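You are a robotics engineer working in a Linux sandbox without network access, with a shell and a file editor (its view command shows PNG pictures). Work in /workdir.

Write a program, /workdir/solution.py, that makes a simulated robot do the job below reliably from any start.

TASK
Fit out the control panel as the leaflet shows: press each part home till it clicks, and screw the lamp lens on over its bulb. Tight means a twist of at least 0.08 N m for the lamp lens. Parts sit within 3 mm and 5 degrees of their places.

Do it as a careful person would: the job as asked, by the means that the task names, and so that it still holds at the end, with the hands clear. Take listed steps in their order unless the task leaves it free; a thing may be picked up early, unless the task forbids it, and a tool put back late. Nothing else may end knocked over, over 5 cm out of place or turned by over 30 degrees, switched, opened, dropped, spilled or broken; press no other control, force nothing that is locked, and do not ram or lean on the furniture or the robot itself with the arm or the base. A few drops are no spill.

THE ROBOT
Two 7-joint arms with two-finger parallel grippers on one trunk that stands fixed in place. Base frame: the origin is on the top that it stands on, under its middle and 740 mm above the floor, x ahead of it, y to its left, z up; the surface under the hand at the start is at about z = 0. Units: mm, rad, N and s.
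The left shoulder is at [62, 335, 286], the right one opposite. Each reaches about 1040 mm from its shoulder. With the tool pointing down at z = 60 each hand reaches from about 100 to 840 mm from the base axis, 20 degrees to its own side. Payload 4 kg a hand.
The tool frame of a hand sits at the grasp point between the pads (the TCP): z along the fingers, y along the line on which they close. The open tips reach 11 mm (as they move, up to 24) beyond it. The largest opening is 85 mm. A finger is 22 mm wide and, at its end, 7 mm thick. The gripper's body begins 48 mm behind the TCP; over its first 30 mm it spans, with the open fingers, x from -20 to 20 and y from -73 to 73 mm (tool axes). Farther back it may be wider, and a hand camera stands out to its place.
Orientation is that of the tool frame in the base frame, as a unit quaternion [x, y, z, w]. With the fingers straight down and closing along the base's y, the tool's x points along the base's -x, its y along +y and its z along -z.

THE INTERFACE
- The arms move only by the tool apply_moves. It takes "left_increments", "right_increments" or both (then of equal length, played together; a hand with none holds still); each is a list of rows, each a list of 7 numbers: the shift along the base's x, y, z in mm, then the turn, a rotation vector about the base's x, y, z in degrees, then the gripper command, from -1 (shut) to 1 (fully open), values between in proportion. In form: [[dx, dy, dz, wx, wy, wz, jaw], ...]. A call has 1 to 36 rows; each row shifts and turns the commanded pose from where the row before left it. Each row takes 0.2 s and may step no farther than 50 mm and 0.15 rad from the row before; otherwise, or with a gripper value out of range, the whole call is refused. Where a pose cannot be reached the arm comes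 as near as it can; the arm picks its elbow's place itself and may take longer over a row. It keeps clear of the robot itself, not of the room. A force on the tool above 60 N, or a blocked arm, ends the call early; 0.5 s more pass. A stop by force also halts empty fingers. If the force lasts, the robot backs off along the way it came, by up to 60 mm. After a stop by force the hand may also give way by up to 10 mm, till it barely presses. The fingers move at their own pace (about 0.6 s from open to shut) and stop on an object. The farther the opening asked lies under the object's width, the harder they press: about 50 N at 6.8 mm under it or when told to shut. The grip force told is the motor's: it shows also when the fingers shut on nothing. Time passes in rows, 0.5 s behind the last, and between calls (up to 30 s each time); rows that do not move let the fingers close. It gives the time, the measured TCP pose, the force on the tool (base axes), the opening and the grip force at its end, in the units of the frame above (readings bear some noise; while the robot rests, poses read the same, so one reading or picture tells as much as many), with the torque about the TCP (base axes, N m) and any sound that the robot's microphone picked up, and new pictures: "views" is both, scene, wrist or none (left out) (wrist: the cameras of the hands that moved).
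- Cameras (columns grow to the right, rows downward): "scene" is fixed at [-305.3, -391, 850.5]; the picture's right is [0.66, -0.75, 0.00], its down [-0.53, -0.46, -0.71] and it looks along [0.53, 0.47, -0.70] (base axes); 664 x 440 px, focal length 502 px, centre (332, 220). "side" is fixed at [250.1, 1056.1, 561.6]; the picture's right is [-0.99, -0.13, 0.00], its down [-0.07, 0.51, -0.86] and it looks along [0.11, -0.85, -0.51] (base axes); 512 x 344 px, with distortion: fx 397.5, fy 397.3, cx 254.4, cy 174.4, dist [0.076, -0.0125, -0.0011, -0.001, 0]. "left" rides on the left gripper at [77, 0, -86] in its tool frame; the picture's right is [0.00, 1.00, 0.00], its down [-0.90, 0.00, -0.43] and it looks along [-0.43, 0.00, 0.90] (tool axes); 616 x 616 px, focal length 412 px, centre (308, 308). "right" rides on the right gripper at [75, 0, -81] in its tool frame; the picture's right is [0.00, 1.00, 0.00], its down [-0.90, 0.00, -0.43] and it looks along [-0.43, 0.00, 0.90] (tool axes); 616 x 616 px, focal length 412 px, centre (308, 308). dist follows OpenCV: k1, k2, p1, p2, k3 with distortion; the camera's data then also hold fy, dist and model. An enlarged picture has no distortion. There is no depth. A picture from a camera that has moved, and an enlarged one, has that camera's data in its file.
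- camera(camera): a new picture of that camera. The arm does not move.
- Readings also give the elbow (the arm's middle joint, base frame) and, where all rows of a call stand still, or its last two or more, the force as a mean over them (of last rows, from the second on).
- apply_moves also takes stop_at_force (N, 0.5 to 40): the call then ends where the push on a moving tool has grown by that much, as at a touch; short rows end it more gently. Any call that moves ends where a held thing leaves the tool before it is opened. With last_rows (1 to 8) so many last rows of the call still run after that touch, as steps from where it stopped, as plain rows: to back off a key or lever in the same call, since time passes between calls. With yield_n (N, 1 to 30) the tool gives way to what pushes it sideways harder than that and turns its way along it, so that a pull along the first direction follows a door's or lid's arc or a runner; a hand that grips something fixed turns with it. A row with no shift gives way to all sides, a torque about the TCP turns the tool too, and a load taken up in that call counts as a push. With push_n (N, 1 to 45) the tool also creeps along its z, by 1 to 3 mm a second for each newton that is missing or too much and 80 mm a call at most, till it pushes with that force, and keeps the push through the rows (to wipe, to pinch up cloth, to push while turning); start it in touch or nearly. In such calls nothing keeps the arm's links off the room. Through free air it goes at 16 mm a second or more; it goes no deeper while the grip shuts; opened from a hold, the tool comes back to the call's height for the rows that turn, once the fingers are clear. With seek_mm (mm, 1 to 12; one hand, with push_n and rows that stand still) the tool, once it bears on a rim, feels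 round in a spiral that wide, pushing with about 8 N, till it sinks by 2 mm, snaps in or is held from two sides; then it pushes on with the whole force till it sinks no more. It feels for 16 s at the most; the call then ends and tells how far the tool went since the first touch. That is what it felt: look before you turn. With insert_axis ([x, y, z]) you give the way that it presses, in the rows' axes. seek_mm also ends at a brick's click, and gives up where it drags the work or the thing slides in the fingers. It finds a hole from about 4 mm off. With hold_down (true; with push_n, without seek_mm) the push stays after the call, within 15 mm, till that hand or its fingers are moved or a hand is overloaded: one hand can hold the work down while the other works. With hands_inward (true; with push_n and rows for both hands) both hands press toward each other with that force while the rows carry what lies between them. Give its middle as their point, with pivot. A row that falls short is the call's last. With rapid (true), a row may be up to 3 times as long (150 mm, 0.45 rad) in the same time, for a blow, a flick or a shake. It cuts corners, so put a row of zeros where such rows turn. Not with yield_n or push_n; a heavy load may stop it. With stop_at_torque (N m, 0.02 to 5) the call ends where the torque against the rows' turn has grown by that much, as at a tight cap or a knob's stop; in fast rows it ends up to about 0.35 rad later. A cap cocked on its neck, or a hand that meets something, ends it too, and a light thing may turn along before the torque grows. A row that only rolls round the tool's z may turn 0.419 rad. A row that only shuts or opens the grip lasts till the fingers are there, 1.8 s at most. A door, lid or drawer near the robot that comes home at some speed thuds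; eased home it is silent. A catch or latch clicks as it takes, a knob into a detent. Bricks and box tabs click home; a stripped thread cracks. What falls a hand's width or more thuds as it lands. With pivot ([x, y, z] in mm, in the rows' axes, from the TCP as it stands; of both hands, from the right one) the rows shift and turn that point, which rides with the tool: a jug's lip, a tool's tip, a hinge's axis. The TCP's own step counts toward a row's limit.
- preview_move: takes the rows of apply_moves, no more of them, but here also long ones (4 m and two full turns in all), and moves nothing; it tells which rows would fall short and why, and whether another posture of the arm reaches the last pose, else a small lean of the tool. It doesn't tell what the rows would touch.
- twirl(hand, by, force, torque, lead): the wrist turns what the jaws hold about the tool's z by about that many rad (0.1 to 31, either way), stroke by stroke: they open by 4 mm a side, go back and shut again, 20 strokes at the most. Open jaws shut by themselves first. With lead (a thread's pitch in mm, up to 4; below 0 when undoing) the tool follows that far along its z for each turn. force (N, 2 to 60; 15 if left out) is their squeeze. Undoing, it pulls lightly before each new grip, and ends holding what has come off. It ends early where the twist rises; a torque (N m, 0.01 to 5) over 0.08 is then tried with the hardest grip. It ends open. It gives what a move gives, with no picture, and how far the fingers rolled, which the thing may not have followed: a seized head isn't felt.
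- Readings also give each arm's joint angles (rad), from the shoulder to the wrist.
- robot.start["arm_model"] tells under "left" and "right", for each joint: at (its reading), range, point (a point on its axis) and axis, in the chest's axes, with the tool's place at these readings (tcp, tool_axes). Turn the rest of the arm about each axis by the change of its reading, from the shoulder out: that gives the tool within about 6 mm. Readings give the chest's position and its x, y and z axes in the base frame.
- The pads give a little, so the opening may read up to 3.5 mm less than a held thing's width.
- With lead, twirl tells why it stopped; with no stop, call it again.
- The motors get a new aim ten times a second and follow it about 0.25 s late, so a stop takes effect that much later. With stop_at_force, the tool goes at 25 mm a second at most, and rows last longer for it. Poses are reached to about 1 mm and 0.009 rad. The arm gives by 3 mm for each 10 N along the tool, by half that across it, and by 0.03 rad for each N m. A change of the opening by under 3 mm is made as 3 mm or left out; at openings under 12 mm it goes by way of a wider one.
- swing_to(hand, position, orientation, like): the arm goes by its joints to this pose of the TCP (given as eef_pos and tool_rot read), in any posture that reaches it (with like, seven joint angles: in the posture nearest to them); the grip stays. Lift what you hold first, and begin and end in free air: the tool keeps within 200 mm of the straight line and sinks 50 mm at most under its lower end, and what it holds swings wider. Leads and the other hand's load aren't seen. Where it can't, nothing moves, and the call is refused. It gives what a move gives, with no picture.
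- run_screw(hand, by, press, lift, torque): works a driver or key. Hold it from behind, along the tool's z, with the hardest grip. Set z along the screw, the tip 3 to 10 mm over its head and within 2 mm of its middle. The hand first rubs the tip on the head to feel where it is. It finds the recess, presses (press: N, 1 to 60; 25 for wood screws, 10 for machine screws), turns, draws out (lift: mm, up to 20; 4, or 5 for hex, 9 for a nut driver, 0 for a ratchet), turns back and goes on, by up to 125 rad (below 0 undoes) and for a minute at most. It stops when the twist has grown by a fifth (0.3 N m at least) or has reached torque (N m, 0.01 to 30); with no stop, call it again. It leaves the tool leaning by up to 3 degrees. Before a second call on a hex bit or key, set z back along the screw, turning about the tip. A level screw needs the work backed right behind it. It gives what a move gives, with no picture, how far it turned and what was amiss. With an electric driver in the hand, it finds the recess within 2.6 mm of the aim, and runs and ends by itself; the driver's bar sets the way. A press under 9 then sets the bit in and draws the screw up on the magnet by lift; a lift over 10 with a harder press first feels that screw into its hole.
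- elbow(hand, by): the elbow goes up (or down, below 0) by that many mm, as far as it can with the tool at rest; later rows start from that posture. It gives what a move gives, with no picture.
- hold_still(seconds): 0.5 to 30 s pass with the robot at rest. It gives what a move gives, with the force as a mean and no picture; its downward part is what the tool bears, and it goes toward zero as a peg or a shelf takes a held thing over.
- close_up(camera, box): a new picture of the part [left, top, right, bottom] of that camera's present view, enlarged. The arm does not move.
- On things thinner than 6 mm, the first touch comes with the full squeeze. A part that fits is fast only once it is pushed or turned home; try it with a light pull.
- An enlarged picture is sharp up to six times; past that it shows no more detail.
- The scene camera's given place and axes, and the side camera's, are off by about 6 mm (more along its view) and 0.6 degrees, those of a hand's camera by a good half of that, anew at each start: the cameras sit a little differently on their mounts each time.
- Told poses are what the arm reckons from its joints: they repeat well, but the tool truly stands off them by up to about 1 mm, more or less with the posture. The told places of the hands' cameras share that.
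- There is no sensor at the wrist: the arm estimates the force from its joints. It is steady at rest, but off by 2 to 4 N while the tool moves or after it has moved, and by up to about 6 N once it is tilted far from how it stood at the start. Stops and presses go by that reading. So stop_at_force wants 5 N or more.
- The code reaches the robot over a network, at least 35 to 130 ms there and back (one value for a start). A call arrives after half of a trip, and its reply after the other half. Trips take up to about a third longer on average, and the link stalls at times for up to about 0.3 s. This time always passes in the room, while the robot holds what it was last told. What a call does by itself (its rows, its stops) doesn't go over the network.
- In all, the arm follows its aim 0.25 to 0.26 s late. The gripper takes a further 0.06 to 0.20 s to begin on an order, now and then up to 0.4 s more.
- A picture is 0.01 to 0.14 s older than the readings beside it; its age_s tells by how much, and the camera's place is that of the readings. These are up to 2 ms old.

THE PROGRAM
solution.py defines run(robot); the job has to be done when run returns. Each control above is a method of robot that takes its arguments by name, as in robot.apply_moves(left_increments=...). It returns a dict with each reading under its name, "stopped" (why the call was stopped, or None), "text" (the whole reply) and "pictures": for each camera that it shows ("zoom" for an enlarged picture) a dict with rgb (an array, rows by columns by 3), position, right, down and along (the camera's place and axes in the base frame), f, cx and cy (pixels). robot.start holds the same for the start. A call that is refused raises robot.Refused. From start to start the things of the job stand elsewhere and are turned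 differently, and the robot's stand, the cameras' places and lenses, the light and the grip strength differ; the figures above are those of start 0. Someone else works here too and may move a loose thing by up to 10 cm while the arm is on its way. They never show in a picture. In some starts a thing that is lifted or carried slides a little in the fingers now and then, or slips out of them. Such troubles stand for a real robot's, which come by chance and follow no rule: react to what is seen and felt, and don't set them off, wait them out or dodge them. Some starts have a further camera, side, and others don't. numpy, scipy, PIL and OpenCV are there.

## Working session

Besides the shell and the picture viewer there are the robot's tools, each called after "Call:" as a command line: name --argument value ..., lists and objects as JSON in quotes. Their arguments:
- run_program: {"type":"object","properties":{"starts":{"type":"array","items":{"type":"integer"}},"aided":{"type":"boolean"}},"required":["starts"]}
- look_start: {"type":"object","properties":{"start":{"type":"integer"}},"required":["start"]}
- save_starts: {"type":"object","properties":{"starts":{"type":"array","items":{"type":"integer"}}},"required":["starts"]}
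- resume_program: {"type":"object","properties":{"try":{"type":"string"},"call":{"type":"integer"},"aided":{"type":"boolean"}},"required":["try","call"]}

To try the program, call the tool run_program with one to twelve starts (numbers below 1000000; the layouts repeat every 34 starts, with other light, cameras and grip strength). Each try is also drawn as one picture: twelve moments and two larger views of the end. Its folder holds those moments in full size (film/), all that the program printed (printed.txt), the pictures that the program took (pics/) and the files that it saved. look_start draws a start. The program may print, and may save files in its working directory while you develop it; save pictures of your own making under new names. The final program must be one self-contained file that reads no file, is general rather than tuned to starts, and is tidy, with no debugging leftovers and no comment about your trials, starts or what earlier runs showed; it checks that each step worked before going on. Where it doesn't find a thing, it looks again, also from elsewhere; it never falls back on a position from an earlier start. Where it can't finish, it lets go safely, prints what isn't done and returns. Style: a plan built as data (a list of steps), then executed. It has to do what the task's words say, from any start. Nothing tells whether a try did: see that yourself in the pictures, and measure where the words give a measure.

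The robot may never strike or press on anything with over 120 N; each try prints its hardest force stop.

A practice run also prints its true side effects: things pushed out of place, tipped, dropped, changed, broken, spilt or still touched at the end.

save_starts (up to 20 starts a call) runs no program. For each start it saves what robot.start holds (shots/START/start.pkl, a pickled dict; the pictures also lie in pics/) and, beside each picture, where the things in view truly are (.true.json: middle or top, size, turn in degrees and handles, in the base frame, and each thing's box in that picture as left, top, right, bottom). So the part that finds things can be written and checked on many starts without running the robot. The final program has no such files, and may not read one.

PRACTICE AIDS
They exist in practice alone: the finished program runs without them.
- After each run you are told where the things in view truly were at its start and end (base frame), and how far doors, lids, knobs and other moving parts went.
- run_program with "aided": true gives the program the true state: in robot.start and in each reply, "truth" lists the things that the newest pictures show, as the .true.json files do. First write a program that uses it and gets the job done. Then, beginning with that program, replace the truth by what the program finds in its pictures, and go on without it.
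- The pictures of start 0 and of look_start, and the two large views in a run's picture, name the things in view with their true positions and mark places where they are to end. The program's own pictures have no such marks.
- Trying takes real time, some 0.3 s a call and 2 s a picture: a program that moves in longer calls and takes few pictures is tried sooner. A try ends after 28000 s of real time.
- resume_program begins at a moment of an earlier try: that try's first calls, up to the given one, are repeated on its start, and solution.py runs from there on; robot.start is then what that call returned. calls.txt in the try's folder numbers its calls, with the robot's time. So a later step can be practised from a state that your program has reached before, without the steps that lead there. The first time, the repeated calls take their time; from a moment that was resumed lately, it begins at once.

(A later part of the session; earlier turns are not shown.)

```bash
cd /workdir && cat src/55_bench.py src/20_shapes.py src/10_geometry.py
```

```text
BENCH_LOW, BENCH_HIGH = np.array([-395.0, -648.0]), np.array([410.0, 648.0])
HERE = np.eye(4)
TOP = block((350, 0, -100), (1600, 2800, 200))
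# Beside the panel's origin: the wall, and what may stand on the neighbours' benches.
SURROUNDINGS = np.array([block((620, 0, 500), (400, 2800, 1000))]
                        + [block((100, s * 1000, 65), (1200, 680, 130)) for s in (-1, 1)]
                        + [block((350, s * 1000, 140), (500, 680, 280)) for s in (-1, 1)])
UNSEEN = np.array([block((350, 0, 30), (1000, 2400, 60)), block((700, 0, 140), (520, 1300, 290)),
                   block((900, 0, 500), (360, 2400, 1000))])


class Thing:
    def __init__(self, kind, model, T):
        self.kind, self.model, self.pose = kind, model, T
        self.seat = self.hand = self.grip = None
        self.failures = self.shifts = self.bumps = 0

    @property
    def middle(self):
        return apply(self.pose, self.model.middle)

    @property
    def blocks(self):
        return placed(self.pose, self.model.blocks)


def flat_poses(xs, ys, yaws):
    grid = grid_of(xs, ys, np.radians(yaws)).reshape(-1, 3)
    return poses_of(Rotation.from_rotvec(grid * Z).as_matrix(), grid * [1, 1, 0])


class Bench:
    """What is known of the bench: the panel, the furniture around it and the parts."""

    def __init__(self):
        self.models = {kind: Model(solids, 120 if kind == "bulb" else 240, "button" in kind)
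                       for kind, solids in part_solids().items()}
        self.panel_model = Model(panel_solids(), 1000)
        self.panel, self.furniture, self.parts, self.leads, self.refuted = None, [], [], [], []
        self.mounts = {hand: np.eye(4) for hand in HANDS}
        self.casts = {hand: np.zeros(2) for hand in HANDS}

    def things(self, without=()):
        return [thing for thing in [self.panel] + self.furniture + self.parts if thing and thing not in without]

    def obstacles(self, without=()):
        return np.vstack([thing.blocks for thing in self.things(without) if not thing.hand])

    def room(self):
        """Everything that the arms must keep clear of."""
        if not self.furniture:
            return np.vstack([TOP, UNSEEN])
        return np.vstack([TOP, placed(self.panel.pose, SURROUNDINGS), self.obstacles()])

    def seat(self, kind, number):
        return self.panel.pose @ shift(*SEATS[kind][number])

    def vacancy(self, kind):
        """The first seat for this kind of part that is still empty."""
        taken = [part.seat for part in self.parts if part.kind == kind]
        return self.seat(kind, min(set(range(len(SEATS[kind]))) - set(taken)))

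    def loose(self, kind=None):
        return [part for part in self.parts if part.seat is None and kind in (None, part.kind)]

    def in_panel(self, part):
        return not part.hand and (np.abs(apply(inverse(self.panel.pose), part.middle)[:2]) < (118, 165)).all()

    def lose(self, part):
        """Forget a part, but not where to begin looking for it."""
        self.parts.remove(part)
        self.leads.append(part.middle * [1, 1, 0])

    def refute(self, part):
        """Forget a part, and ask for better proof before believing in one at its place again."""
        self.refuted.append((part.kind, part.middle))
        self.lose(part)

    def scenery(self, without=()):
        if self.panel:
            top = [box("wood", *(BENCH_LOW + BENCH_HIGH) / 2, -30, (*(BENCH_HIGH - BENCH_LOW), 30))], self.panel.pose
        else:
            top = [box("wood", 330, 0, -30, (700, 1000, 30))], HERE
        return [top] + [(thing.model.solids, thing.pose) for thing in self.things(without)]

    def prepare(self, views, without=()):
        """Bring views up to date with the calibration and with what is known."""
        for view in views:
            view.cast = self.casts.get(view.hand, view.cast)
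            view.mounted(self.mounts.get(view.hand, HERE)).expect(self.scenery(without))
        return views

    def balance(self, views, material):
        """Learn the colour cast of each camera from a material that fills much of its pictures."""
        for hand in {view.hand for view in views}:
            own = [view for view in views if view.hand == hand]
            hues = np.vstack([np.dstack(view.tones()[:2])[view.label == MATERIALS.index(material)] for view in own])
            hues, cast = hues - COLOURS[material][:2], np.zeros(2)
            for tolerance in (0.18, 0.12, 0.1, 0.08):
                alike = hues[np.linalg.norm(hues - cast, axis=1) < tolerance]
                cast = np.median(alike, axis=0) if len(alike) > 2000 else cast
            self.casts[hand] = own[0].cast + cast

    def find_panel(self, views):
        self.balance(self.prepare(views), "wood")
        self.prepare(views)
        model, poses = self.panel_model, flat_poses(np.arange(200, 451, 14), np.arange(-400, 401, 14), (-12, 0, 12))
        poses, _ = climb(model, best_poses(model, poses, views, 12), views, spread_of((8, 8, 0), (0, 0, 5)), keep=0.7)
        if max(self.panel_in(view, poses[0])[1] for view in views) > 0.5:
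            self.panel = Thing("panel", model, poses[0])
        return self.panel

    def panel_in(self, view, T):
        """The panel's pose as one view has it, and the share of its edges that show."""
        if evidence(self.panel_model, T[None], view)[2, 0] < 15000:
            return T, 0
        poses, _ = climb(self.panel_model, [T] * 5, [view], spread_of((6, 6, 10), (0.3, 0.3, 1)), 11, 24, keep=0.8)
        return fit(self.panel_model, poses[0], [view], (3, 2, 1.5, 1), spread_of(10, 1))

    def calibrate(self, views):
        """Find the panel's exact pose together with the true places of the hands' cameras."""
        T, used, found = self.panel.pose, [], []
        for view in self.prepare(views, [self.panel]):
            seen, share = self.panel_in(view, T)
            if share > 0.5:
                used.append(view)
                found.append(find_edges(self.panel_model, seen, view, 1))
        for view in used:
            view.mounted(HERE)
        self.panel.pose, state = adjust(found, used, T, T, spread_of((30, 30, 1.5), (0.1, 0.1, 10)),
                                        (30, 10, 3, 1, 0.5, 0.3, 0.3), mounts=True)
        self.mounts = {"left": nudge(state[-12:-6]), "right": nudge(state[-6:])}
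        self.balance(self.prepare(used), "grey")
        return used

    def find_furniture(self, views):
        """The leaflet behind the panel and the wooden holder on either side of it."""
        self.furniture = []
        self.prepare(views)
        for kind, solids, xs, ys in (("leaflet", leaflet_solids(), (120, 260), (-160, 160)),
                                     ("holder", holder_solids(140), (-160, 120), (230, 450)),
                                     ("holder", holder_solids(124), (-120, 160), (-450, -230))):
            model = Model(solids, 500)
            poses = self.panel.pose @ flat_poses(np.arange(*xs, 12), np.arange(*ys, 12), (-16, -8, 0, 8, 16))
            near = self.best_views(views, model, self.panel.pose @ shift(np.mean(xs), np.mean(ys)), 5)
            poses, _ = climb(model, best_poses(model, poses, near, 24), near, spread_of((9, 9, 0), (0, 0, 4)), 10, keep=0.8)
            poses = poses[0] @ flat_poses(np.arange(-27, 28, 3), np.arange(-27, 28, 3), np.arange(-4.5, 5, 1.5))
            colours, edges, _ = sum(evidence(model, poses, view) for view in views[-12:])
            T, _ = fit(model, poses[np.argmax(edges + colours / 30)], views[-12:], (3, 2, 1.5), spread_of((5, 5, 0.1), (0.05, 0.05, 3)))
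            self.furniture.append(Thing(kind, model, T))

    @staticmethod
    def best_views(views, model, T, count):
        """The views that show most of a thing at this pose, with different directions preferred."""
        middle = apply(T, model.middle)
        ways = unit([view.eye - middle for view in views])
        points = apply(T, model.points[::4]) * [1, 1, 0] + Z * np.maximum(apply(T, model.points[::4])[:, 2:], 3)
        shown = np.array([view.lookup(points)[1].mean() for view in views])
        merit = shown ** 3 * [view.f / np.linalg.norm(view.eye - middle) for view in views] * (shown > 0.25)
        chosen = []
        while len(chosen) < count and merit.max() > 0:
            chosen.append(views[merit.argmax()])
            way, merit[merit.argmax()] = ways[merit.argmax()], 0
            merit *= np.clip(np.linalg.norm(ways - way, axis=1) / 0.5, 0.3, 1)
        return chosen

    def blobs(self, kind, views, count):
        """Places where the views agree on the colour of this kind of part."""
        model, step = self.models[kind], 4.0
        grid = grid_of(*(np.arange(a, b, step) for a, b in zip(BENCH_LOW, BENCH_HIGH - 40)), model.size.min() * 0.7 + np.array([0, 13, 26]))
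        grid = apply(self.panel.pose, grid)
        total, seen = np.zeros((2, *grid.shape[:-1]), np.float32)
        for view in views:
            gain = FAVOUR[MATERIALS.index(model.solids[0].material), 2:4].max(0).take(view.tone) - view.usual
            width = max(3, round(0.6 * np.median(model.size) * view.scale))
            pixel, shown = view.lookup(grid)
            total += shown * np.maximum(cv2.blur(np.maximum(gain, -0.6), (width, width)), -0.5)[pixel]
            seen += shown
        mean = total / (seen + 0.7)
        level, mean, places = mean.argmax(2), mean.max(2), []
        while len(places) < count and mean.max() > 0.15:
            i, j = np.unravel_index(mean.argmax(), mean.shape)
            places.append(grid[i, j, level[i, j]])
            mean[np.linalg.norm(grid[:, :, 0, :2] - places[-1][:2], axis=2) < max(14, 0.75 * model.radius)] = 0
        return places

    @staticmethod
    def trust(model, T, share, views):
        """How well the views bear out a pose; parts that are truly there come to about 1."""
        colours, edges, area = sum(evidence(model, T[None], view) for view in views)[:, 0]
        return 0.5 * colours / (area + 100) + 0.8 * share

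    def missing(self, kind):
        return len(SEATS[kind]) - sum(part.kind == kind for part in self.parts)

    def comb(self, kind, views, count):
        """Places in the panel and on the holders where the outline of this kind of part shows best."""
        model, seeds = self.models[kind], []
        for thing in [self.panel] + [thing for thing in self.furniture if thing.kind == "holder"]:
            step = 1.5 + model.radius / 10
            spots = grid_of(*(np.arange(a - 8, b + 8, step) for a, b in zip(thing.model.low[:2], thing.model.high[:2])), [0]).reshape(-1, 3)
            for solid in thing.model.solids:
                spots[(np.abs(spots - solid.block[:3])[:, :2] < (solid.high - solid.low)[:2] / 2 + 2).all(1) & (spots[:, 2] < solid.high[2]), 2] = solid.high[2]
            spots = apply(thing.pose, spots + Z * model.size.min() / 2)
            for tile in np.array_split(spots, 1 + len(spots) // 1500):
                near = self.best_views(views, model, pose(None, tile.mean(0)), 3)
                turns = np.array([turn(Z, yaw) @ turn(Y, 90) for yaw in range(0, 360, 30)])
                if near:
                    poses = best_poses(model, centred(model, np.tile(turns, (len(tile), 1, 1)), tile.repeat(len(turns), 0)), near, 25)
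                    poses, scores = climb(model, poses, near, spread_of(2.5, 12), 6, 16)
                    seeds += [(score / len(near), apply(T, model.middle)) for score, T in zip(scores, poses)]
        places = []
        for _, place in sorted(seeds, key=lambda seed: -seed[0]):
            if len(places) < count and all(np.linalg.norm(place - other) > model.radius for other in places):
                places.append(place)
        return places

    def plausible(self, part):
        """Whether a part rests on something without being inside it, or in the shade under the leaflet."""
        x, y, _ = apply(inverse(self.furniture[0].pose), part.middle)
        if x > 25 and abs(y) < 205:
            return False
        others = self.things([part])
        hard = np.vstack([thing.blocks for thing in others if thing.kind not in ("leaflet", "holder")])
        lowest = apply(part.pose, part.model.corners)[:, 2].min()
        touch = clearance(part.blocks, np.vstack([thing.blocks for thing in others]), 10)[0]
        return clearance(part.blocks[:1], hard, 1)[0] > -4 and min(lowest, touch) < 5

    def settled(self, part, T, eye):
        """Views leave the distance in doubt: the pose slid along the line of sight onto the bench, if it lies there."""
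        way, lowest = unit(eye - apply(T, part.model.middle)), apply(T, part.model.corners)[:, 2].min()
        down = shift(*-way * lowest / max(way[2], 0.5)) @ T
        free = lowest < 0 or clearance(placed(down, part.model.blocks[:1]), self.obstacles([part]), 1)[0] > -1
        return down if abs(lowest) < 8 and free else T

    def review(self, views):
        """Forget the loose parts that fresh views don't show where they were."""
        self.prepare(views, self.loose())
        for part in self.loose():
            near = [view for view in self.best_views(views, part.model, part.pose, 3) if view.lookup(part.middle + 10 * Z)[1]]
            if near and not part.hand:
                poses, _ = climb(part.model, [part.pose] * 3, near, spread_of(2, 4), 5, 16)
                if self.trust(part.model, *sharpen(part.model, poses[:1], near), near) < 0.45:
                    self.lose(part)

    def find_parts(self, views):
        """Add the parts that the views show and that are not known yet; the plainest colours come last.
        Gives the finds that were too faint to be added."""
        self.prepare(views)
        plain, faint = ("timer", "fuse", "black button", "bulb"), []
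        for kinds, search, least in ((("relay", "red button", "lens", "link plug", "green button"), self.blobs, 0.65),
                                     (plain[:2], self.blobs, 0.7), (plain[2:], self.blobs, 0.85), (plain, self.comb, 0.6)):
            found = []
            for kind in filter(self.missing, kinds):
                model = self.models[kind]
                for place in search(kind, views, self.missing(kind) + 3):
                    near = self.best_views(views, model, pose(None, place - model.middle), 4)
                    if near:
                        T, share = locate(model, place, near)
                        found.append((self.trust(model, T, share, near) - 0.1 * (len(near) < 2), Thing(kind, model, tidied(kind, T))))
            for trust, part in sorted(found, key=lambda entry: -entry[0]):
                doubt = any(kind == part.kind and np.linalg.norm(place - part.middle) < 20 for kind, place in self.refuted)
                if trust > least + 0.4 * doubt and self.missing(part.kind) and self.plausible(part):
                    self.parts.append(part)
                    for view in views:
                        view.draw(part.model.solids, part.pose)
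                elif trust > 0.5 and not doubt:
                    faint.append((trust, part))
            for view in views:
                view.explain()
        return [part for _, part in sorted(faint, key=lambda entry: -entry[0])]
def block(middle, size, radius=0.0, axes=None):
    """A rounded box for clearance checks: middle, three axes, half sizes of the core, radius."""
    axes = np.eye(3) if axes is None else axes
    return np.r_[middle, axes.T.ravel(), np.maximum(np.array(size) / 2 - radius, 0), radius]


def rod(start, end, radius):
    """Rounded rods between points, in the form of blocks."""
    start, end = np.asarray(start, float), np.asarray(end, float)
    z = unit(end - start)
    x = unit(np.cross(z, [0.48, 0.6, 0.64]))
    length = np.linalg.norm(end - start, axis=-1, keepdims=True)
    return np.concatenate([(start + end) / 2, x, np.cross(z, x), z, 0 * length, 0 * length, length / 2,
                           0 * length + radius], -1)


def placed(T, blocks):
    """Blocks carried by one pose or by a batch of poses."""
    R = T[..., None, :3, :3].swapaxes(-1, -2)
    moved = blocks[..., :12].reshape(*blocks.shape[:-1], 4, 3) @ R
    moved[..., 0, :] += T[..., None, :3, 3]
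    lead = moved.shape[:-2]
    return np.concatenate([moved.reshape(*lead, 12), np.broadcast_to(blocks[..., 12:], (*lead, 4))], -1)


def grown(blocks, margin):
    return blocks + margin * np.eye(16)[15]


def extent(blocks):
    """Half sizes of the blocks along the base axes."""
    axes = np.abs(blocks[..., 3:12]).reshape(*blocks.shape[:-1], 3, 3)
    return (blocks[..., 12:15, None] * axes).sum(-2) + blocks[..., 15:]


def pair_gaps(a, b):
    """A close lower bound of the distance within each pair of blocks; below 0 they overlap."""
    A, B = a[:, 3:12].reshape(-1, 3, 3), b[:, 3:12].reshape(-1, 3, 3)

    def nearest(point, blocks, axes):
        local = np.einsum("nij,nj->ni", axes, point - blocks[:, :3])
        return blocks[:, :3] + np.einsum("nij,ni->nj", axes, np.clip(local, -blocks[:, 12:15], blocks[:, 12:15]))

    on_b = nearest(a[:, :3], b, B)
    for _ in range(3):
        on_a = nearest(on_b, a, A)
        on_b = nearest(on_a, b, B)
    ways = np.concatenate([A, B, np.cross(A[:, :, None], B[:, None]).reshape(-1, 9, 3), (on_b - on_a)[:, None]], 1)
    length = np.linalg.norm(ways, axis=2)
    gap = (np.abs(ways @ (b[:, :3] - a[:, :3])[..., None]) - np.abs(ways @ A.swapaxes(1, 2)) @ a[:, 12:15, None]
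           - np.abs(ways @ B.swapaxes(1, 2)) @ b[:, 12:15, None])[..., 0]
    return np.where(length > 1e-4, gap / np.maximum(length, 1e-4), -np.inf).max(1) - a[:, 15] - b[:, 15]


def clearance(moving, fixed, most):
    """For each set of moving blocks, its distance from the fixed blocks, up to most."""
    moving = moving.reshape(-1, *moving.shape[-2:])
    result = np.full(len(moving), float(most))
    low, high = moving[..., :3] - extent(moving) - most, moving[..., :3] + extent(moving) + most
    fixed_low, fixed_high = fixed[:, :3] - extent(fixed), fixed[:, :3] + extent(fixed)
    near = np.flatnonzero(((fixed_high > low.min((0, 1))) & (fixed_low < high.max((0, 1)))).all(1))
    touching = np.ones((*moving.shape[:2], len(near)), bool)
    for k in range(3):
        touching &= (high[..., k, None] > fixed_low[near, k]) & (low[..., k, None] < fixed_high[near, k])
    i, j, k = np.nonzero(touching)
    for s in range(0, len(i), 20000):
        part = slice(s, s + 20000)
        np.minimum.at(result, i[part], pair_gaps(moving[i[part], j[part]], fixed[near[k[part]]]))
    return result


def tip_reach(opening):
    """How far the fingertips reach beyond the TCP; they travel on an arc."""
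    return math.sqrt(57.5 ** 2 - (opening / 2 - 5.7) ** 2) - 33.0


def gripper_blocks(opening):
    """The gripper in its tool frame. The first two blocks are the pads, the last five its bulk."""
    face, tip = opening / 2, tip_reach(opening)
    swing = math.atan2(37.0, 44.0) - math.asin((face - 5.7) / 57.5)
    knuckle = np.array([30.6, -83.5]) + turn(Z, math.degrees(swing))[:2, :2] @ [31.5, -6.1]
    inner, outer = (face + 7.5, tip - 44.5), (face + 25.5, tip - 51.0)
    links = [((face + 9.5, tip - 24), inner, 16, 10), (inner, outer, 16, 14), (outer, knuckle, 28, 13),
             (knuckle, (30.6, -83.5), 22, 14), (inner, (13.2, -77.5), 39, 12)]
    blocks = [block((0, s * (face + 3.75), tip - 18.75), (22, 7.5, 37.5)) for s in (-1, 1)]
    for s, (start, end, width, thickness) in itertools.product((-1, 1), links):
        start, end = np.array([0, s * start[0], start[1]]), np.array([0, s * end[0], end[1]])
        size = (width, thickness, np.linalg.norm(end - start) + thickness)
        blocks.append(block((start + end) / 2, size, 4.5, frame(end - start, np.cross(end - start, X))))
    return np.array(blocks + [block((0, 0, -85), (62, 78, 44), 8), block((0, 0, -130), (84, 84, 80), 24),
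                              block((-36, 0, -117), (30, 40, 48), 2), block((66, 0, -102), (48, 40, 44), 4),
                              block((54, 0, -162), (46, 98, 40), 10)])


OPEN, BULKY = 85.0, 5
TRUNK = np.array([rod((0, 0, -40), (0, 0, 45), 50), block((-16, 0, 97), (166, 58, 26), 5),
                  rod((-3, 0, 100), (-80, 0, 1000), 22)])
import collections
import contextlib
import itertools
import math

import cv2
import numpy as np
from scipy.sparse.csgraph import dijkstra
from scipy.spatial import ConvexHull
from scipy.spatial.transform import Rotation

X, Y, Z = np.eye(3)
DOWN = np.diag([-1.0, 1.0, -1.0])
RANDOM = np.random.default_rng(0)


def unit(v):
    v = np.asarray(v, float)
    return v / (np.linalg.norm(v, axis=-1, keepdims=True) + 1e-12)


def turn(axis, degrees):
    return Rotation.from_rotvec(unit(axis) * math.radians(degrees)).as_matrix()


def pose(rotation=None, position=(0, 0, 0)):
    T = np.eye(4)
    if rotation is not None:
        T[:3, :3] = rotation
    T[:3, 3] = position
    return T


def shift(x=0.0, y=0.0, z=0.0):
    return pose(None, (x, y, z))


def inverse(T):
    return pose(T[:3, :3].T, -T[:3, :3].T @ T[:3, 3])


def apply(T, points):
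    return np.asarray(points, float) @ T[:3, :3].T + T[:3, 3]


def poses_of(rotations, positions):
    T = np.tile(np.eye(4), (len(rotations), 1, 1))
    T[:, :3, :3], T[:, :3, 3] = rotations, positions
    return T


def about(point, rotation):
    """The pose that turns about a point."""
    return pose(rotation, point - rotation @ point)


def nudge(step):
    """The pose of a small step: a shift in mm, then a rotation vector in rad."""
    return pose(Rotation.from_rotvec(step[3:6]).as_matrix(), step[:3])


def step_of(T):
    return np.r_[T[:3, 3], Rotation.from_matrix(T[:3, :3]).as_rotvec()]


def angle_between(a, b):
    return math.degrees(math.acos(np.clip(unit(a) @ unit(b), -1, 1)))


def turn_between(A, B):
    """By how many degrees poses differ in attitude."""
    return np.degrees(np.arccos(np.clip(((A[..., :3, :3] * B[..., :3, :3]).sum((-1, -2)) - 1) / 2, -1, 1)))


def raised(T, height):
    return shift(z=height) @ T


def backed(T, distance):
    return T @ shift(z=-distance)


def frame(z, y):
    """Axes with the given z, and y as near to the given one as it can be."""
    z = unit(z)
    x = unit(np.cross(y, z))
    return np.column_stack([x, np.cross(z, x), z])


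def grid_of(*ranges):
    return np.stack(np.meshgrid(*ranges, indexing="ij"), -1)


def sphere_points(count):
    k = np.arange(count) + 0.5
    z = 1 - 2 * k / count
    r, a = np.sqrt(1 - z * z), k * math.pi * (3 - math.sqrt(5))
    return np.column_stack([r * np.cos(a), r * np.sin(a), z])


CORNERS = np.array(list(itertools.product((-1.0, 1.0), repeat=3)))
FACINGS = unit([d for d in itertools.product((-1.0, 0.0, 1.0), repeat=3) if any(d)])
```

```bash
cd /workdir && cat src/60_rig.py src/70_eyes.py
```

```text
HANDS = ("left", "right")
OTHER = {"left": "right", "right": "left"}
SIDE = {"left": 1, "right": -1}
ARM_MARGIN = 18.0
TRAVEL_MARGIN = 22.0
ARM_GAP = 45.0
PARKING = ((330, 560, 340), (130, 720, 380), (420, 380, 420), (-120, 640, 420), (-280, 480, 420))
LOW_AIR = block((350, 0, 0), (1600, 2800, 90))


class Trouble(Exception):
    """A step did not go as planned."""


class Cramped(Trouble):
    """The fingers have no room to take a part."""


class Shortfall(Trouble):
    """An arm stopped short of its aim without touching anything."""


class Refusal(Trouble):
    """The robot would not make a call."""


def between(start, end, step=40.0, twist=0.13):
    """Evenly spaced poses along a straight move, without its start."""
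    way = end[:3, 3] - start[:3, 3]
    spin = Rotation.from_matrix(end[:3, :3] @ start[:3, :3].T).as_rotvec()
    count = max(1, math.ceil(max(np.linalg.norm(way) / step, np.linalg.norm(spin) / twist)))
    return [pose(Rotation.from_rotvec(spin * k / count).as_matrix() @ start[:3, :3], start[:3, 3] + way * k / count)
            for k in range(1, count + 1)]


def alike(A, B, mm, degrees):
    return np.linalg.norm(A[:3, 3] - B[:3, 3]) < mm and turn_between(A, B) < degrees


class Rig:
    """The robot's readings, and moves that keep clear of the room and of the other arm."""

    def __init__(self, robot, room):
        self.robot, self.room, self.reading = robot, room, robot.start
        chest = pose(np.array(robot.start["chest axes"]).T, robot.start["chest position"])
        self.arms = {hand: Arm(robot.start["arm_model"][hand], chest) for hand in HANDS}
        self.columns = np.array([rod(arm.shoulder * [1, 1, 0], arm.shoulder * [1, 1, 0.7], 56) for arm in self.arms.values()]
                                + [block(arm.shoulder - 15 * Z, (116, 124, 150), 56) for arm in self.arms.values()])
        self.jaw = {hand: OPEN for hand in HANDS}
        self.loads, self.exits, self.barred, self.clicks = {}, {}, [], 0

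    def call(self, control, **arguments):
        try:
            self.reading = getattr(self.robot, control)(**arguments)
        except self.robot.Refused as refusal:
            raise Refusal(f"{control} was refused: {refusal}") from None
        self.clicks += any(sound in str(self.reading.get("heard")) for sound in ("snap", "click"))
        for hand, part in self.loads.items():
            part.pose = self.tool(hand) @ inverse(part.grip["pose"])
        return self.reading

    def holds(self, hand):
        """Whether the fingers still stand on the part that they took."""
        return hand in self.loads and self.width(hand) > max(0.6 * self.loads[hand].grip["width"], self.loads[hand].grip["width"] - 9)

    def check_loads(self):
        for hand, part in self.loads.items():
            if not self.holds(hand):
                raise Trouble(f"the {part.kind} has left the {hand} hand")

    def tool(self, hand):
        return pose(Rotation.from_quat(self.reading[hand + "_tool_rot"]).as_matrix(), self.reading[hand + "_eef_pos"])

    def joints(self, hand):
        return np.array(self.reading[hand + "_joint angles"])

    def width(self, hand):
        return float(self.reading[hand + "_grip_width"])

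    def force(self, hand):
        return np.array(self.reading[hand + "_force"])

    def links(self, hand, q):
        """Upper arm, forearm and wrist as blocks, and the tool poses, for a batch of postures."""
        points, _, tool = self.arms[hand].forward(q)
        shoulder, elbow, wrist, flange = (points[:, k] for k in (1, 3, 5, 6))
        upper = shoulder + 0.35 * (elbow - shoulder)
        return np.stack([rod(upper, elbow, 58), rod(elbow, wrist, 50), rod(wrist, flange + 30 * unit(wrist - flange), 47)], 1), tool

    def hand_blocks(self, hand):
        load = [placed(inverse(part.grip["pose"]), part.model.blocks) for holder, part in self.loads.items() if holder == hand]
        return np.vstack([gripper_blocks(np.clip(self.width(hand), 0, OPEN))] + load)

    def body(self, hand, q):
        links, tool = self.links(hand, q)
        return np.concatenate([links, placed(tool, self.hand_blocks(hand))], 1)

    def own_blocks(self):
        """The whole robot as it stands, without what it holds."""
        return np.vstack([TRUNK, self.columns] + [self.links(hand, self.joints(hand))[0][0] for hand in HANDS]
                         + [placed(self.tool(hand), gripper_blocks(np.clip(self.width(hand), 0, OPEN))) for hand in HANDS])

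    def fixed(self, hand=None):
        """What stands in a hand's way; without a hand, everything but the arms."""
        blocks = [self.room(), TRUNK, self.columns]
        if hand:
            blocks.append(self.body(OTHER[hand], self.joints(OTHER[hand]))[0])
        return np.vstack(blocks)

    def link_room(self, hand, q, fixed):
        links, tool = self.links(hand, q)
        folded = pair_gaps(links[:, 0], rod(tool[:, :3, 3], tool[:, :3, 3] - 130 * tool[:, :3, 2], 65))
        return np.minimum(clearance(links, fixed, ARM_MARGIN + 1), folded)

    def follow(self, hand, q, chain, fixed, slack=0.09):
        """The postures in which straight moves through the chain can be made from its first pose."""
        arm, first, poses = self.arms[hand], q, [chain[0]]
        for end in chain[1:]:
            poses += between(poses[-1], end, 25.0, 0.2)
        for k, target in enumerate(poses):
            if not len(q):
                break
            q, good = arm.settle(q, target, 2 if k else 0)
            good &= (arm.slack(q) > slack) & (self.link_room(hand, q, fixed) > ARM_MARGIN)
            q, first = q[good], first[good]
        return first

    def effort(self, hand, q, start=None):
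        """The cost of swinging to these postures, with tight joints and a low elbow charged."""
        arm = self.arms[hand]
        change = np.abs(q - (self.joints(hand) if start is None else start))
        elbow = arm.forward(q)[0][:, 3]
        return (change.max(1) + 0.15 * change.sum(1) + 5 * np.maximum(0.35 - arm.slack(q), 0)
                + 0.15 * (np.abs(q[:, 2]) + np.abs(q[:, 4]))
                + np.maximum(480 - elbow[:, 2], 0) / 100 + np.maximum(-40 - elbow[:, 0], 0) / 100)

    def posture_for(self, hand, chain, fixed, start=None):
        """The cheapest posture for a chain of straight moves with its cost, or None."""
        if any(hand == other and alike(target, tool, 15, 12) for other, tool in self.barred for target in chain):
            return None
        q = self.follow(hand, self.arms[hand].postures(chain[0], 0.12), chain, fixed)
        if not len(q):
            return None
        cost = self.effort(hand, q, start)
        return cost.min(), q[cost.argmin()]

    def path_clear(self, hand, path, fixed):
        """Whether a path keeps its margin; near ends that lie closer than that, a little less."""
        body = self.body(hand, path)
        room = np.minimum(clearance(body, np.vstack([fixed, LOW_AIR]), TRAVEL_MARGIN + 1), self.link_room(hand, path, fixed[:0]) + 5)
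        run = np.r_[0, np.cumsum(np.linalg.norm(np.diff(body[..., :3], axis=0), axis=2).max(1))]
        need = np.minimum(room[0] - 1.5 + 0.08 * run, room[-1] - 1.5 + 0.08 * (run[-1] - run))
        return bool((room >= np.minimum(need, TRAVEL_MARGIN)).all()) and room[-1] > 0

    @staticmethod
    def swing_path(start, end):
        return np.linspace(start, end, 2 + int(np.abs(end - start).max() / 0.04))

    def toll(self, hand, start, end, fixed):
        """What a swing costs beyond its length: a part should be carried low, and nothing may be in the way."""
        path = self.swing_path(start, end)
        if not self.path_clear(hand, path, fixed):
            return np.inf
        return (hand in self.loads) * max(self.arms[hand].forward(path)[2][:, 2, 3].max() - 280, 0) / 60

    def route(self, hand, goal, fixed):
        """Postures that lead to the goal by clear swings, or None."""
        arm, start = self.arms[hand], self.joints(hand)
        if self.toll(hand, start, goal, fixed) == 0:
            return [goal]
        share = np.r_[np.zeros(4), np.ones(4), RANDOM.uniform(0, 1, 200)][:, None]
        stops = start + share * (goal - start)
        stops[8:] += RANDOM.normal(0, 0.45, (200, 7))
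        tools = arm.forward(stops)[2]
        places = tools[:, :3, 3]
        places[8::2] = places[0] + share[8::2] * (places[4] - places[0]) + RANDOM.normal(0, 50, (100, 3))
        places[8:, 2] = np.maximum(places[8:, 2], np.tile([170, 250], 100))
        places[:8] += np.tile([[0, 0, 70], [0, 0, 150], [70, 0, 100], [-70, 0, 100]], (2, 1))
        stops, good = arm.settle(stops, tools, 8)
        stops = stops[good & (arm.slack(stops) > 0.12)]
        if len(stops):
            stops = stops[clearance(self.body(hand, stops), fixed, 40) > TRAVEL_MARGIN + 5][:80]
        nodes = np.vstack([start, goal, stops])
        cost, checked, best = np.abs(nodes[:, None] - nodes).max(2) + 0.3, set(), None
        for _ in range(300):
            length, before = dijkstra(cost, indices=0, return_predecessors=True)
            if not np.isfinite(length[1]) or best and best[0] < length[1] + 0.5:
                break
            chain = [1]
            while chain[0]:
                chain.insert(0, before[chain[0]])
            for a, b in zip(chain, chain[1:]):
                if (a, b) not in checked:
                    checked.add((a, b))
                    cost[a, b] += self.toll(hand, nodes[a], nodes[b], fixed)
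                if np.isinf(cost[a, b]):
                    break
            else:
                total = cost[chain[:-1], chain[1:]].sum()
                best = (total, chain) if not best or total < best[0] else best
        return best and list(nodes[best[1][1:]])

    def swing(self, hand, goal):
        """Swing by the joints, in pieces that stay near a straight line."""
        start = self.joints(hand)
        tools = self.arms[hand].forward(self.swing_path(start, goal))[2]
        places = tools[:, :3, 3]
        stray = np.linalg.norm(places - np.linspace(places[0], places[-1], len(places)), axis=1).max()
        if stray < 150 and places[:, 2].min() > min(places[0, 2], places[-1, 2]) - 30:
            try:
                self.call("swing_to", hand=hand, position=places[-1].tolist(), like=goal.tolist(),
                          orientation=Rotation.from_matrix(tools[-1, :3, :3]).as_quat().tolist())
                return self.arrived(hand, tools[-1])
            except Refusal:
                if np.abs(goal - start).max() < 0.5:
                    return self.glide(hand, tools[-1])
        self.swing(hand, (start + goal) / 2)
        return self.swing(hand, goal)

    def arrived(self, hand, target):
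        self.check_loads()
        if self.reading["stopped"] or not alike(self.tool(hand), target, 6, 3):
            self.barred.append((hand, target))
            trouble = Trouble if self.reading["stopped"] else Shortfall
            raise trouble(f"the {hand} hand didn't get to {np.round(target[:3, 3])}: {self.reading['stopped'] or 'out of reach'}")

    def straight_posture(self, hand, goal, fixed):
        """The posture in which a straight move to the goal would end: a batch of one, or of none if the way is bad."""
        arm, path = self.arms[hand], [self.joints(hand)]
        for target in between(self.tool(hand), goal, 20.0, 0.1):
            q, good = arm.settle(path[-1], target, 2)
            if not good[0] or arm.slack(q[0]) < min(0.12, arm.slack(path[0])) or np.abs(q[0] - path[-1]).max() > 0.22:
                return q[:0]
            path.append(q[0])
        return q[:int(self.path_clear(hand, np.array(path), fixed))]

    def travel(self, hand, chain, gap, shunned=()):
        """Go to the chain's first pose, if there is a way and a posture with this gap from the other arm and from
        the blocks that are shunned."""
        fixed, other = self.fixed(hand), np.vstack([self.body(OTHER[hand], self.joints(OTHER[hand]))[0], *shunned])
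        poses = np.array(chain[:1] + between(chain[0], chain[-1], 20.0))
        wide = np.vstack([fixed, grown(other, max(gap - ARM_MARGIN, 0))])
        best = self.posture_for(hand, chain, wide)
        if not best or clearance(placed(poses, self.hand_blocks(hand)), other, 2 * ARM_GAP).min() < gap:
            return False
        end = self.straight_posture(hand, chain[0], fixed)
        if (len(self.follow(hand, end, chain, wide))
                and self.effort(hand, end, end[0])[0] < self.effort(hand, best[1][None], best[1])[0] + 0.6):
            self.glide(hand, chain[0])
            return True
        stops = self.route(hand, best[1], fixed)
        for stop in stops or []:
            self.swing(hand, stop)
        return bool(stops)

    def visit(self, hand, chain, meeting=False):
        """Go to the chain's first pose in a posture that allows straight moves through the rest. The other
        hand makes way, unless the two are to meet."""
        for attempt, gap in enumerate([-np.inf] if meeting else [ARM_GAP, ARM_GAP, ARM_GAP / 2]):
            try:
                if attempt:
                    self.park(OTHER[hand], chain, attempt - 1)
                if self.travel(hand, chain, gap):
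                    return
            except Shortfall:
                self.barred.pop()
        self.barred.append((hand, chain[-1]))
        raise Trouble(f"the {hand} hand finds no way to {np.round(chain[0][:3, 3])}")

    def park(self, hand, chain=(), attempt=0):
        """Put a hand aside, away from the other one and from where that one has to go."""
        fixed, busy, options = self.fixed(), [self.body(OTHER[hand], self.joints(OTHER[hand]))[0]], []
        if need := len(chain) and self.posture_for(OTHER[hand], chain, fixed):
            busy += [self.body(OTHER[hand], need[1])[0], *placed(np.array(chain), self.hand_blocks(OTHER[hand]))]
        for (rank, (x, y, z)), yaw in itertools.product(enumerate(PARKING), range(0, 360, 90)):
            target = pose(turn(Z, yaw) @ DOWN, (x, SIDE[hand] * y, z))
            if len(q := self.follow(hand, self.arms[hand].postures(target, 0.12), [target], fixed)):
                room = clearance(self.body(hand, q), np.vstack(busy), 150)
                cost = self.effort(hand, q) + rank * (0.5 - 0.7 * attempt) - room / 25 + np.maximum(ARM_GAP + 10 - room, 0) / 5
                options.append((cost.min(), target, np.clip(room[cost.argmin()] - 8, ARM_MARGIN, ARM_GAP + 10)))
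        return any(self.travel(hand, [target], gap, busy) for _, target, gap in sorted(options, key=lambda option: option[0])[:5])

    def rows(self, hand, poses):
        rows, last = [], self.tool(hand)
        for target in poses:
            spin = Rotation.from_matrix(target[:3, :3] @ last[:3, :3].T).as_rotvec(degrees=True)
            jaw = np.clip(self.jaw[hand] / 42.6 - 1, -1, 1) if self.jaw[hand] < OPEN else 1.0
            rows.append([*map(float, target[:3, 3] - last[:3, 3]), *map(float, spin), float(jaw)])
            last = target
        return rows

    def play(self, hand, poses, **options):
        self.call("apply_moves", **{hand + "_increments": self.rows(hand, poses)}, **options)
        self.check_loads()

    def glide(self, hand, target):
        for _ in range(2):
            self.play(hand, between(self.tool(hand), target)[:36])
            if self.reading["stopped"] or alike(self.tool(hand), target, 3, 2):
                break
        self.arrived(hand, target)

    def feel(self, hand, target, force, step=5.0):
        """Move slowly till the hand is there or touches something; gives the distance that is left."""
        self.play(hand, between(self.tool(hand), target, step)[-36:], stop_at_force=force)
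        return np.linalg.norm(self.tool(hand)[:3, 3] - target[:3, 3])

    def press(self, hand, force, way=(0, 0, 0), **options):
        """Push straight down with this force for a moment, at rest or along a way."""
        poses = [shift(*np.multiply(way, share)) @ self.tool(hand) for share in np.linspace(0, 1, 8 + int(np.linalg.norm(way) / 3))]
        self.play(hand, poses, push_n=force, insert_axis=[0, 0, -1], **options)

    def mind_exit(self, hand, outer, inner):
        """Note the straight way out, from an inner pose to an outer one, of a tight place that the hand enters."""
        way = unit(outer[:3, 3] - inner[:3, 3])
        self.exits[hand] = way, way @ outer[:3, 3]

    def withdraw(self, hand):
        """Leave a tight place by its way out; slowly at first, in case something is caught."""
        if hand in self.exits:
            (way, level), tool = self.exits[hand], self.tool(hand)
            length = level - way @ tool[:3, 3]
            if length > 20 and self.feel(hand, shift(*way * 15) @ tool, 25) > 3 and self.reading["stopped"]:
                raise Trouble(f"the {hand} hand is caught")
            self.glide(hand, shift(*way * length) @ tool)
            del self.exits[hand]

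    def set_jaw(self, hand, opening):
        opening = float(np.clip(opening, 0, OPEN))
        if abs(opening - self.jaw[hand]) > 0.5:
            self.jaw[hand] = opening
            self.play(hand, [self.tool(hand)])
        return self.width(hand)

    def twirl(self, hand, by, **options):
        reading = self.call("twirl", hand=hand, by=by, force=15, **options)
        self.jaw[hand] = self.width(hand)
        return reading
CLEAR_SIGHT = unit([-0.2, 0, 1])
AHEAD, ACROSS = (180, 150, 210), (90, -90, 60, -60)
FIRST_LOOKS = ((310, 110, (90, 135)), (330, 300, (180, 135)), (200, 0, (180, 90)))


class Eyes:
    """Takes pictures with the hands' cameras and keeps the knowledge of the bench up to date."""

    def __init__(self, rig, bench):
        self.rig, self.bench, self.cameras = rig, bench, {}
        for hand in HANDS:
            view = View(rig.reading["pictures"][hand], hand, 1e3)
            self.cameras[hand] = Camera(inverse(rig.tool(hand)) @ view.told, view.f, view.centre, view.rgb)

    def look(self, hand, spot=None, radius=0.0):
        """A view of everything, or an enlarged one of what lies around a spot."""
        rig, camera = self.rig, self.cameras[hand]
        rig.call("hold_still", seconds=0.5)
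        box, distance = np.r_[0, 0, camera.size], 480.0
        if spot is not None:
            pixel, distance = camera.project(apply(camera.pose @ inverse(rig.tool(hand) @ camera.pose @ self.bench.mounts[hand]), spot))
            half = int(np.clip(radius * camera.f / distance, 52, camera.size.min() / 2))
            pixel = np.clip(pixel.round(), half, camera.size - half)
            box = np.r_[pixel - half, pixel + half]
        view = View(rig.robot.close_up(camera=hand, box=[int(side) for side in box])["pictures"]["zoom"], hand, distance)
        view.robot = screens(rig.own_blocks())
        return view

    def face(self, spot, distance, hands, yaws, tilt=0.0):
        """Bring one of these hands' cameras to where it sees the spot above the fingers; gives the hand or None."""
        options, fixed = [], self.rig.fixed()
        for lean in (tilt, tilt - 35, tilt + 25):
            for hand, yaw in itertools.product(hands, yaws):
                R = turn(Z, yaw) @ DOWN @ turn(Y, -lean)
                tool = pose(R, spot - R @ (self.cameras[hand].eye + distance * CLEAR_SIGHT))
                free = clearance(placed(tool, self.rig.hand_blocks(hand)), np.vstack([fixed, LOW_AIR]), 30)[0] > 25
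                if free and self.in_sight(spot, tool, hand) and (best := self.rig.posture_for(hand, [tool], fixed)):
                    options.append((best[0] + max(-SIDE[hand] * tool[1, 3], 0) / 100, hand, tool))
            if options:
                break
        for _, hand, tool in sorted(options, key=lambda option: option[0])[:2]:
            try:
                self.rig.visit(hand, [tool])
                self.rig.set_jaw(hand, OPEN)
                other = self.rig.body(OTHER[hand], self.rig.joints(OTHER[hand]))
                if clearance(other, rod(spot, tool[:3, 3], 1)[None], 100)[0] < 0.25 * distance:
                    self.rig.park(OTHER[hand])
                return hand
            except Trouble:
                continue
        return None

    def in_sight(self, spot, tool, hand):
        """Whether neither the leaflet nor the robot's stand would hide the spot."""
        eye = apply(tool, self.cameras[hand].eye)
        tall = np.vstack([TRUNK, self.rig.columns] + [thing.blocks for thing in self.bench.furniture[:1]])
        return clearance(rod(eye, spot + 45 * unit(eye - spot), 1)[None], tall, 1)[0] > 0

    def find_panel(self):
        views = []
        for x, y, yaws in FIRST_LOOKS:
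            for hand in HANDS:
                if self.face(np.array([x, SIDE[hand] * y, 0.0]), 480, [hand], [SIDE[hand] * yaw for yaw in yaws]):
                    views.append(self.look(hand))
            if views and self.bench.find_panel(views):
                return views
        raise Trouble("the panel is nowhere to be seen")

    def sweep(self, stations):
        """Views of places on the bench, each given with the camera's distance, the hand's yaws and its tilt."""
        views = []
        for place, distance, yaws, tilt in stations:
            if hand := self.face(place, distance, HANDS, yaws, tilt):
                views.append(self.look(hand))
        return views

    def stations(self, places, distance, yaws, tilt=0.0):
        """Stations for a sweep over places that are given from the panel's middle."""
        return [(apply(self.bench.panel.pose, (x, y, 0)), distance, yaws, tilt) for x, y in places]

    def overview(self):
        stations = []
        for s in (1, -1):
            stations += self.stations([(150, s * 110), (-190, s * 150), (-190, s * 440), (110, s * 420)], 480, AHEAD)
            stations += self.stations([(-20, s * 400)], 480, ACROSS[:2])
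        return stations

    def survey(self):
        """Find the panel, calibrate the cameras on it, and find the furniture and the parts."""
        bench = self.bench
        views = self.find_panel()
        for hand in HANDS:
            s = SIDE[hand]
            for x, y, yaw in ((0, 0, s * 90), (-20, s * 70, 180), (0, -s * 20, -s * 90)):
                if self.face(apply(bench.panel.pose, (x, y, 20)), 300, [hand], (yaw, yaw - 25, yaw + 25)):
                    views.append(self.look(hand))
        bench.calibrate(views)
        views += self.sweep(self.overview())
        bench.find_furniture(views)
        self.confirm(bench.find_parts(views))

    def confirm(self, finds):
        """Take a close look at the best of some faint finds, and add those that prove to be missing parts."""
        bench, tried = self.bench, []
        for part in finds:
            fresh = all(np.linalg.norm(part.middle - place) > 20 for kind, place in tried if kind == part.kind)
            if len(tried) < 6 and fresh and bench.missing(part.kind) and bench.plausible(part):
                tried.append((part.kind, part.middle))
                if view := self.study(part, []):
                    T, share = pinpoint(part.model, part.pose, bench.prepare([view]))
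                    part.pose = tidied(part.kind, bench.settled(part, T, view.eye))
                    if bench.trust(part.model, T, share, [view]) > 0.85 and share > 0.6 and bench.plausible(part):
                        bench.parts.append(part)
                    else:
                        bench.refuted.append(tried[-1])

    def tours(self):
        """Sweeps for a search: around the leads, in the panel, over the whole bench, and from ever other sides."""
        leads, self.bench.leads = self.bench.leads[-2:], []
        yield [(lead, 330, yaws, 0) for lead in leads for yaws in (AHEAD + (0,), ACROSS, (135, -135, 45, -45))]
        yield [station for yaws in (AHEAD, (90, 60), (-90, -60)) for station in self.stations([(0, 80), (0, -80)], 250, yaws)]
        yield self.overview() + self.stations([(0, 0)], 400, AHEAD)
        rows = [[(x, y) for y in range(-540, 541, 216)] for x in (190, -30, -230)]
        for yaws, tilt in ((AHEAD, 0), (ACROSS, 15), ((135, -135, 0), 25)):
            yield self.stations(rows[0] + rows[1][::-1] + rows[2], 330, yaws, tilt)

    def search(self, kinds):
        """Look till no part of these kinds is missing, or there is nowhere left to look."""
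        for stations in self.tours():
            if not any(map(self.bench.missing, kinds)):
                break
            if views := self.sweep(stations):
                self.bench.review(views)
                self.confirm(self.bench.find_parts(views))

    def study(self, part, seen):
        """A close view of a part from above, from a side that the views so far lack; or None."""
        ways = [np.degrees(np.arctan2(*(view.eye - part.middle)[1::-1])) + 180 for view in seen]
        yaws = sorted(range(0, 360, 45), key=lambda yaw: sum(math.cos(math.radians(yaw - way)) for way in ways))
        for distance, choice in itertools.product((230, 320), (yaws[:3], yaws)):
            if hand := self.face(part.middle, distance, HANDS, choice):
                return self.look(hand, part.middle, part.model.radius + 30)
        return None
```

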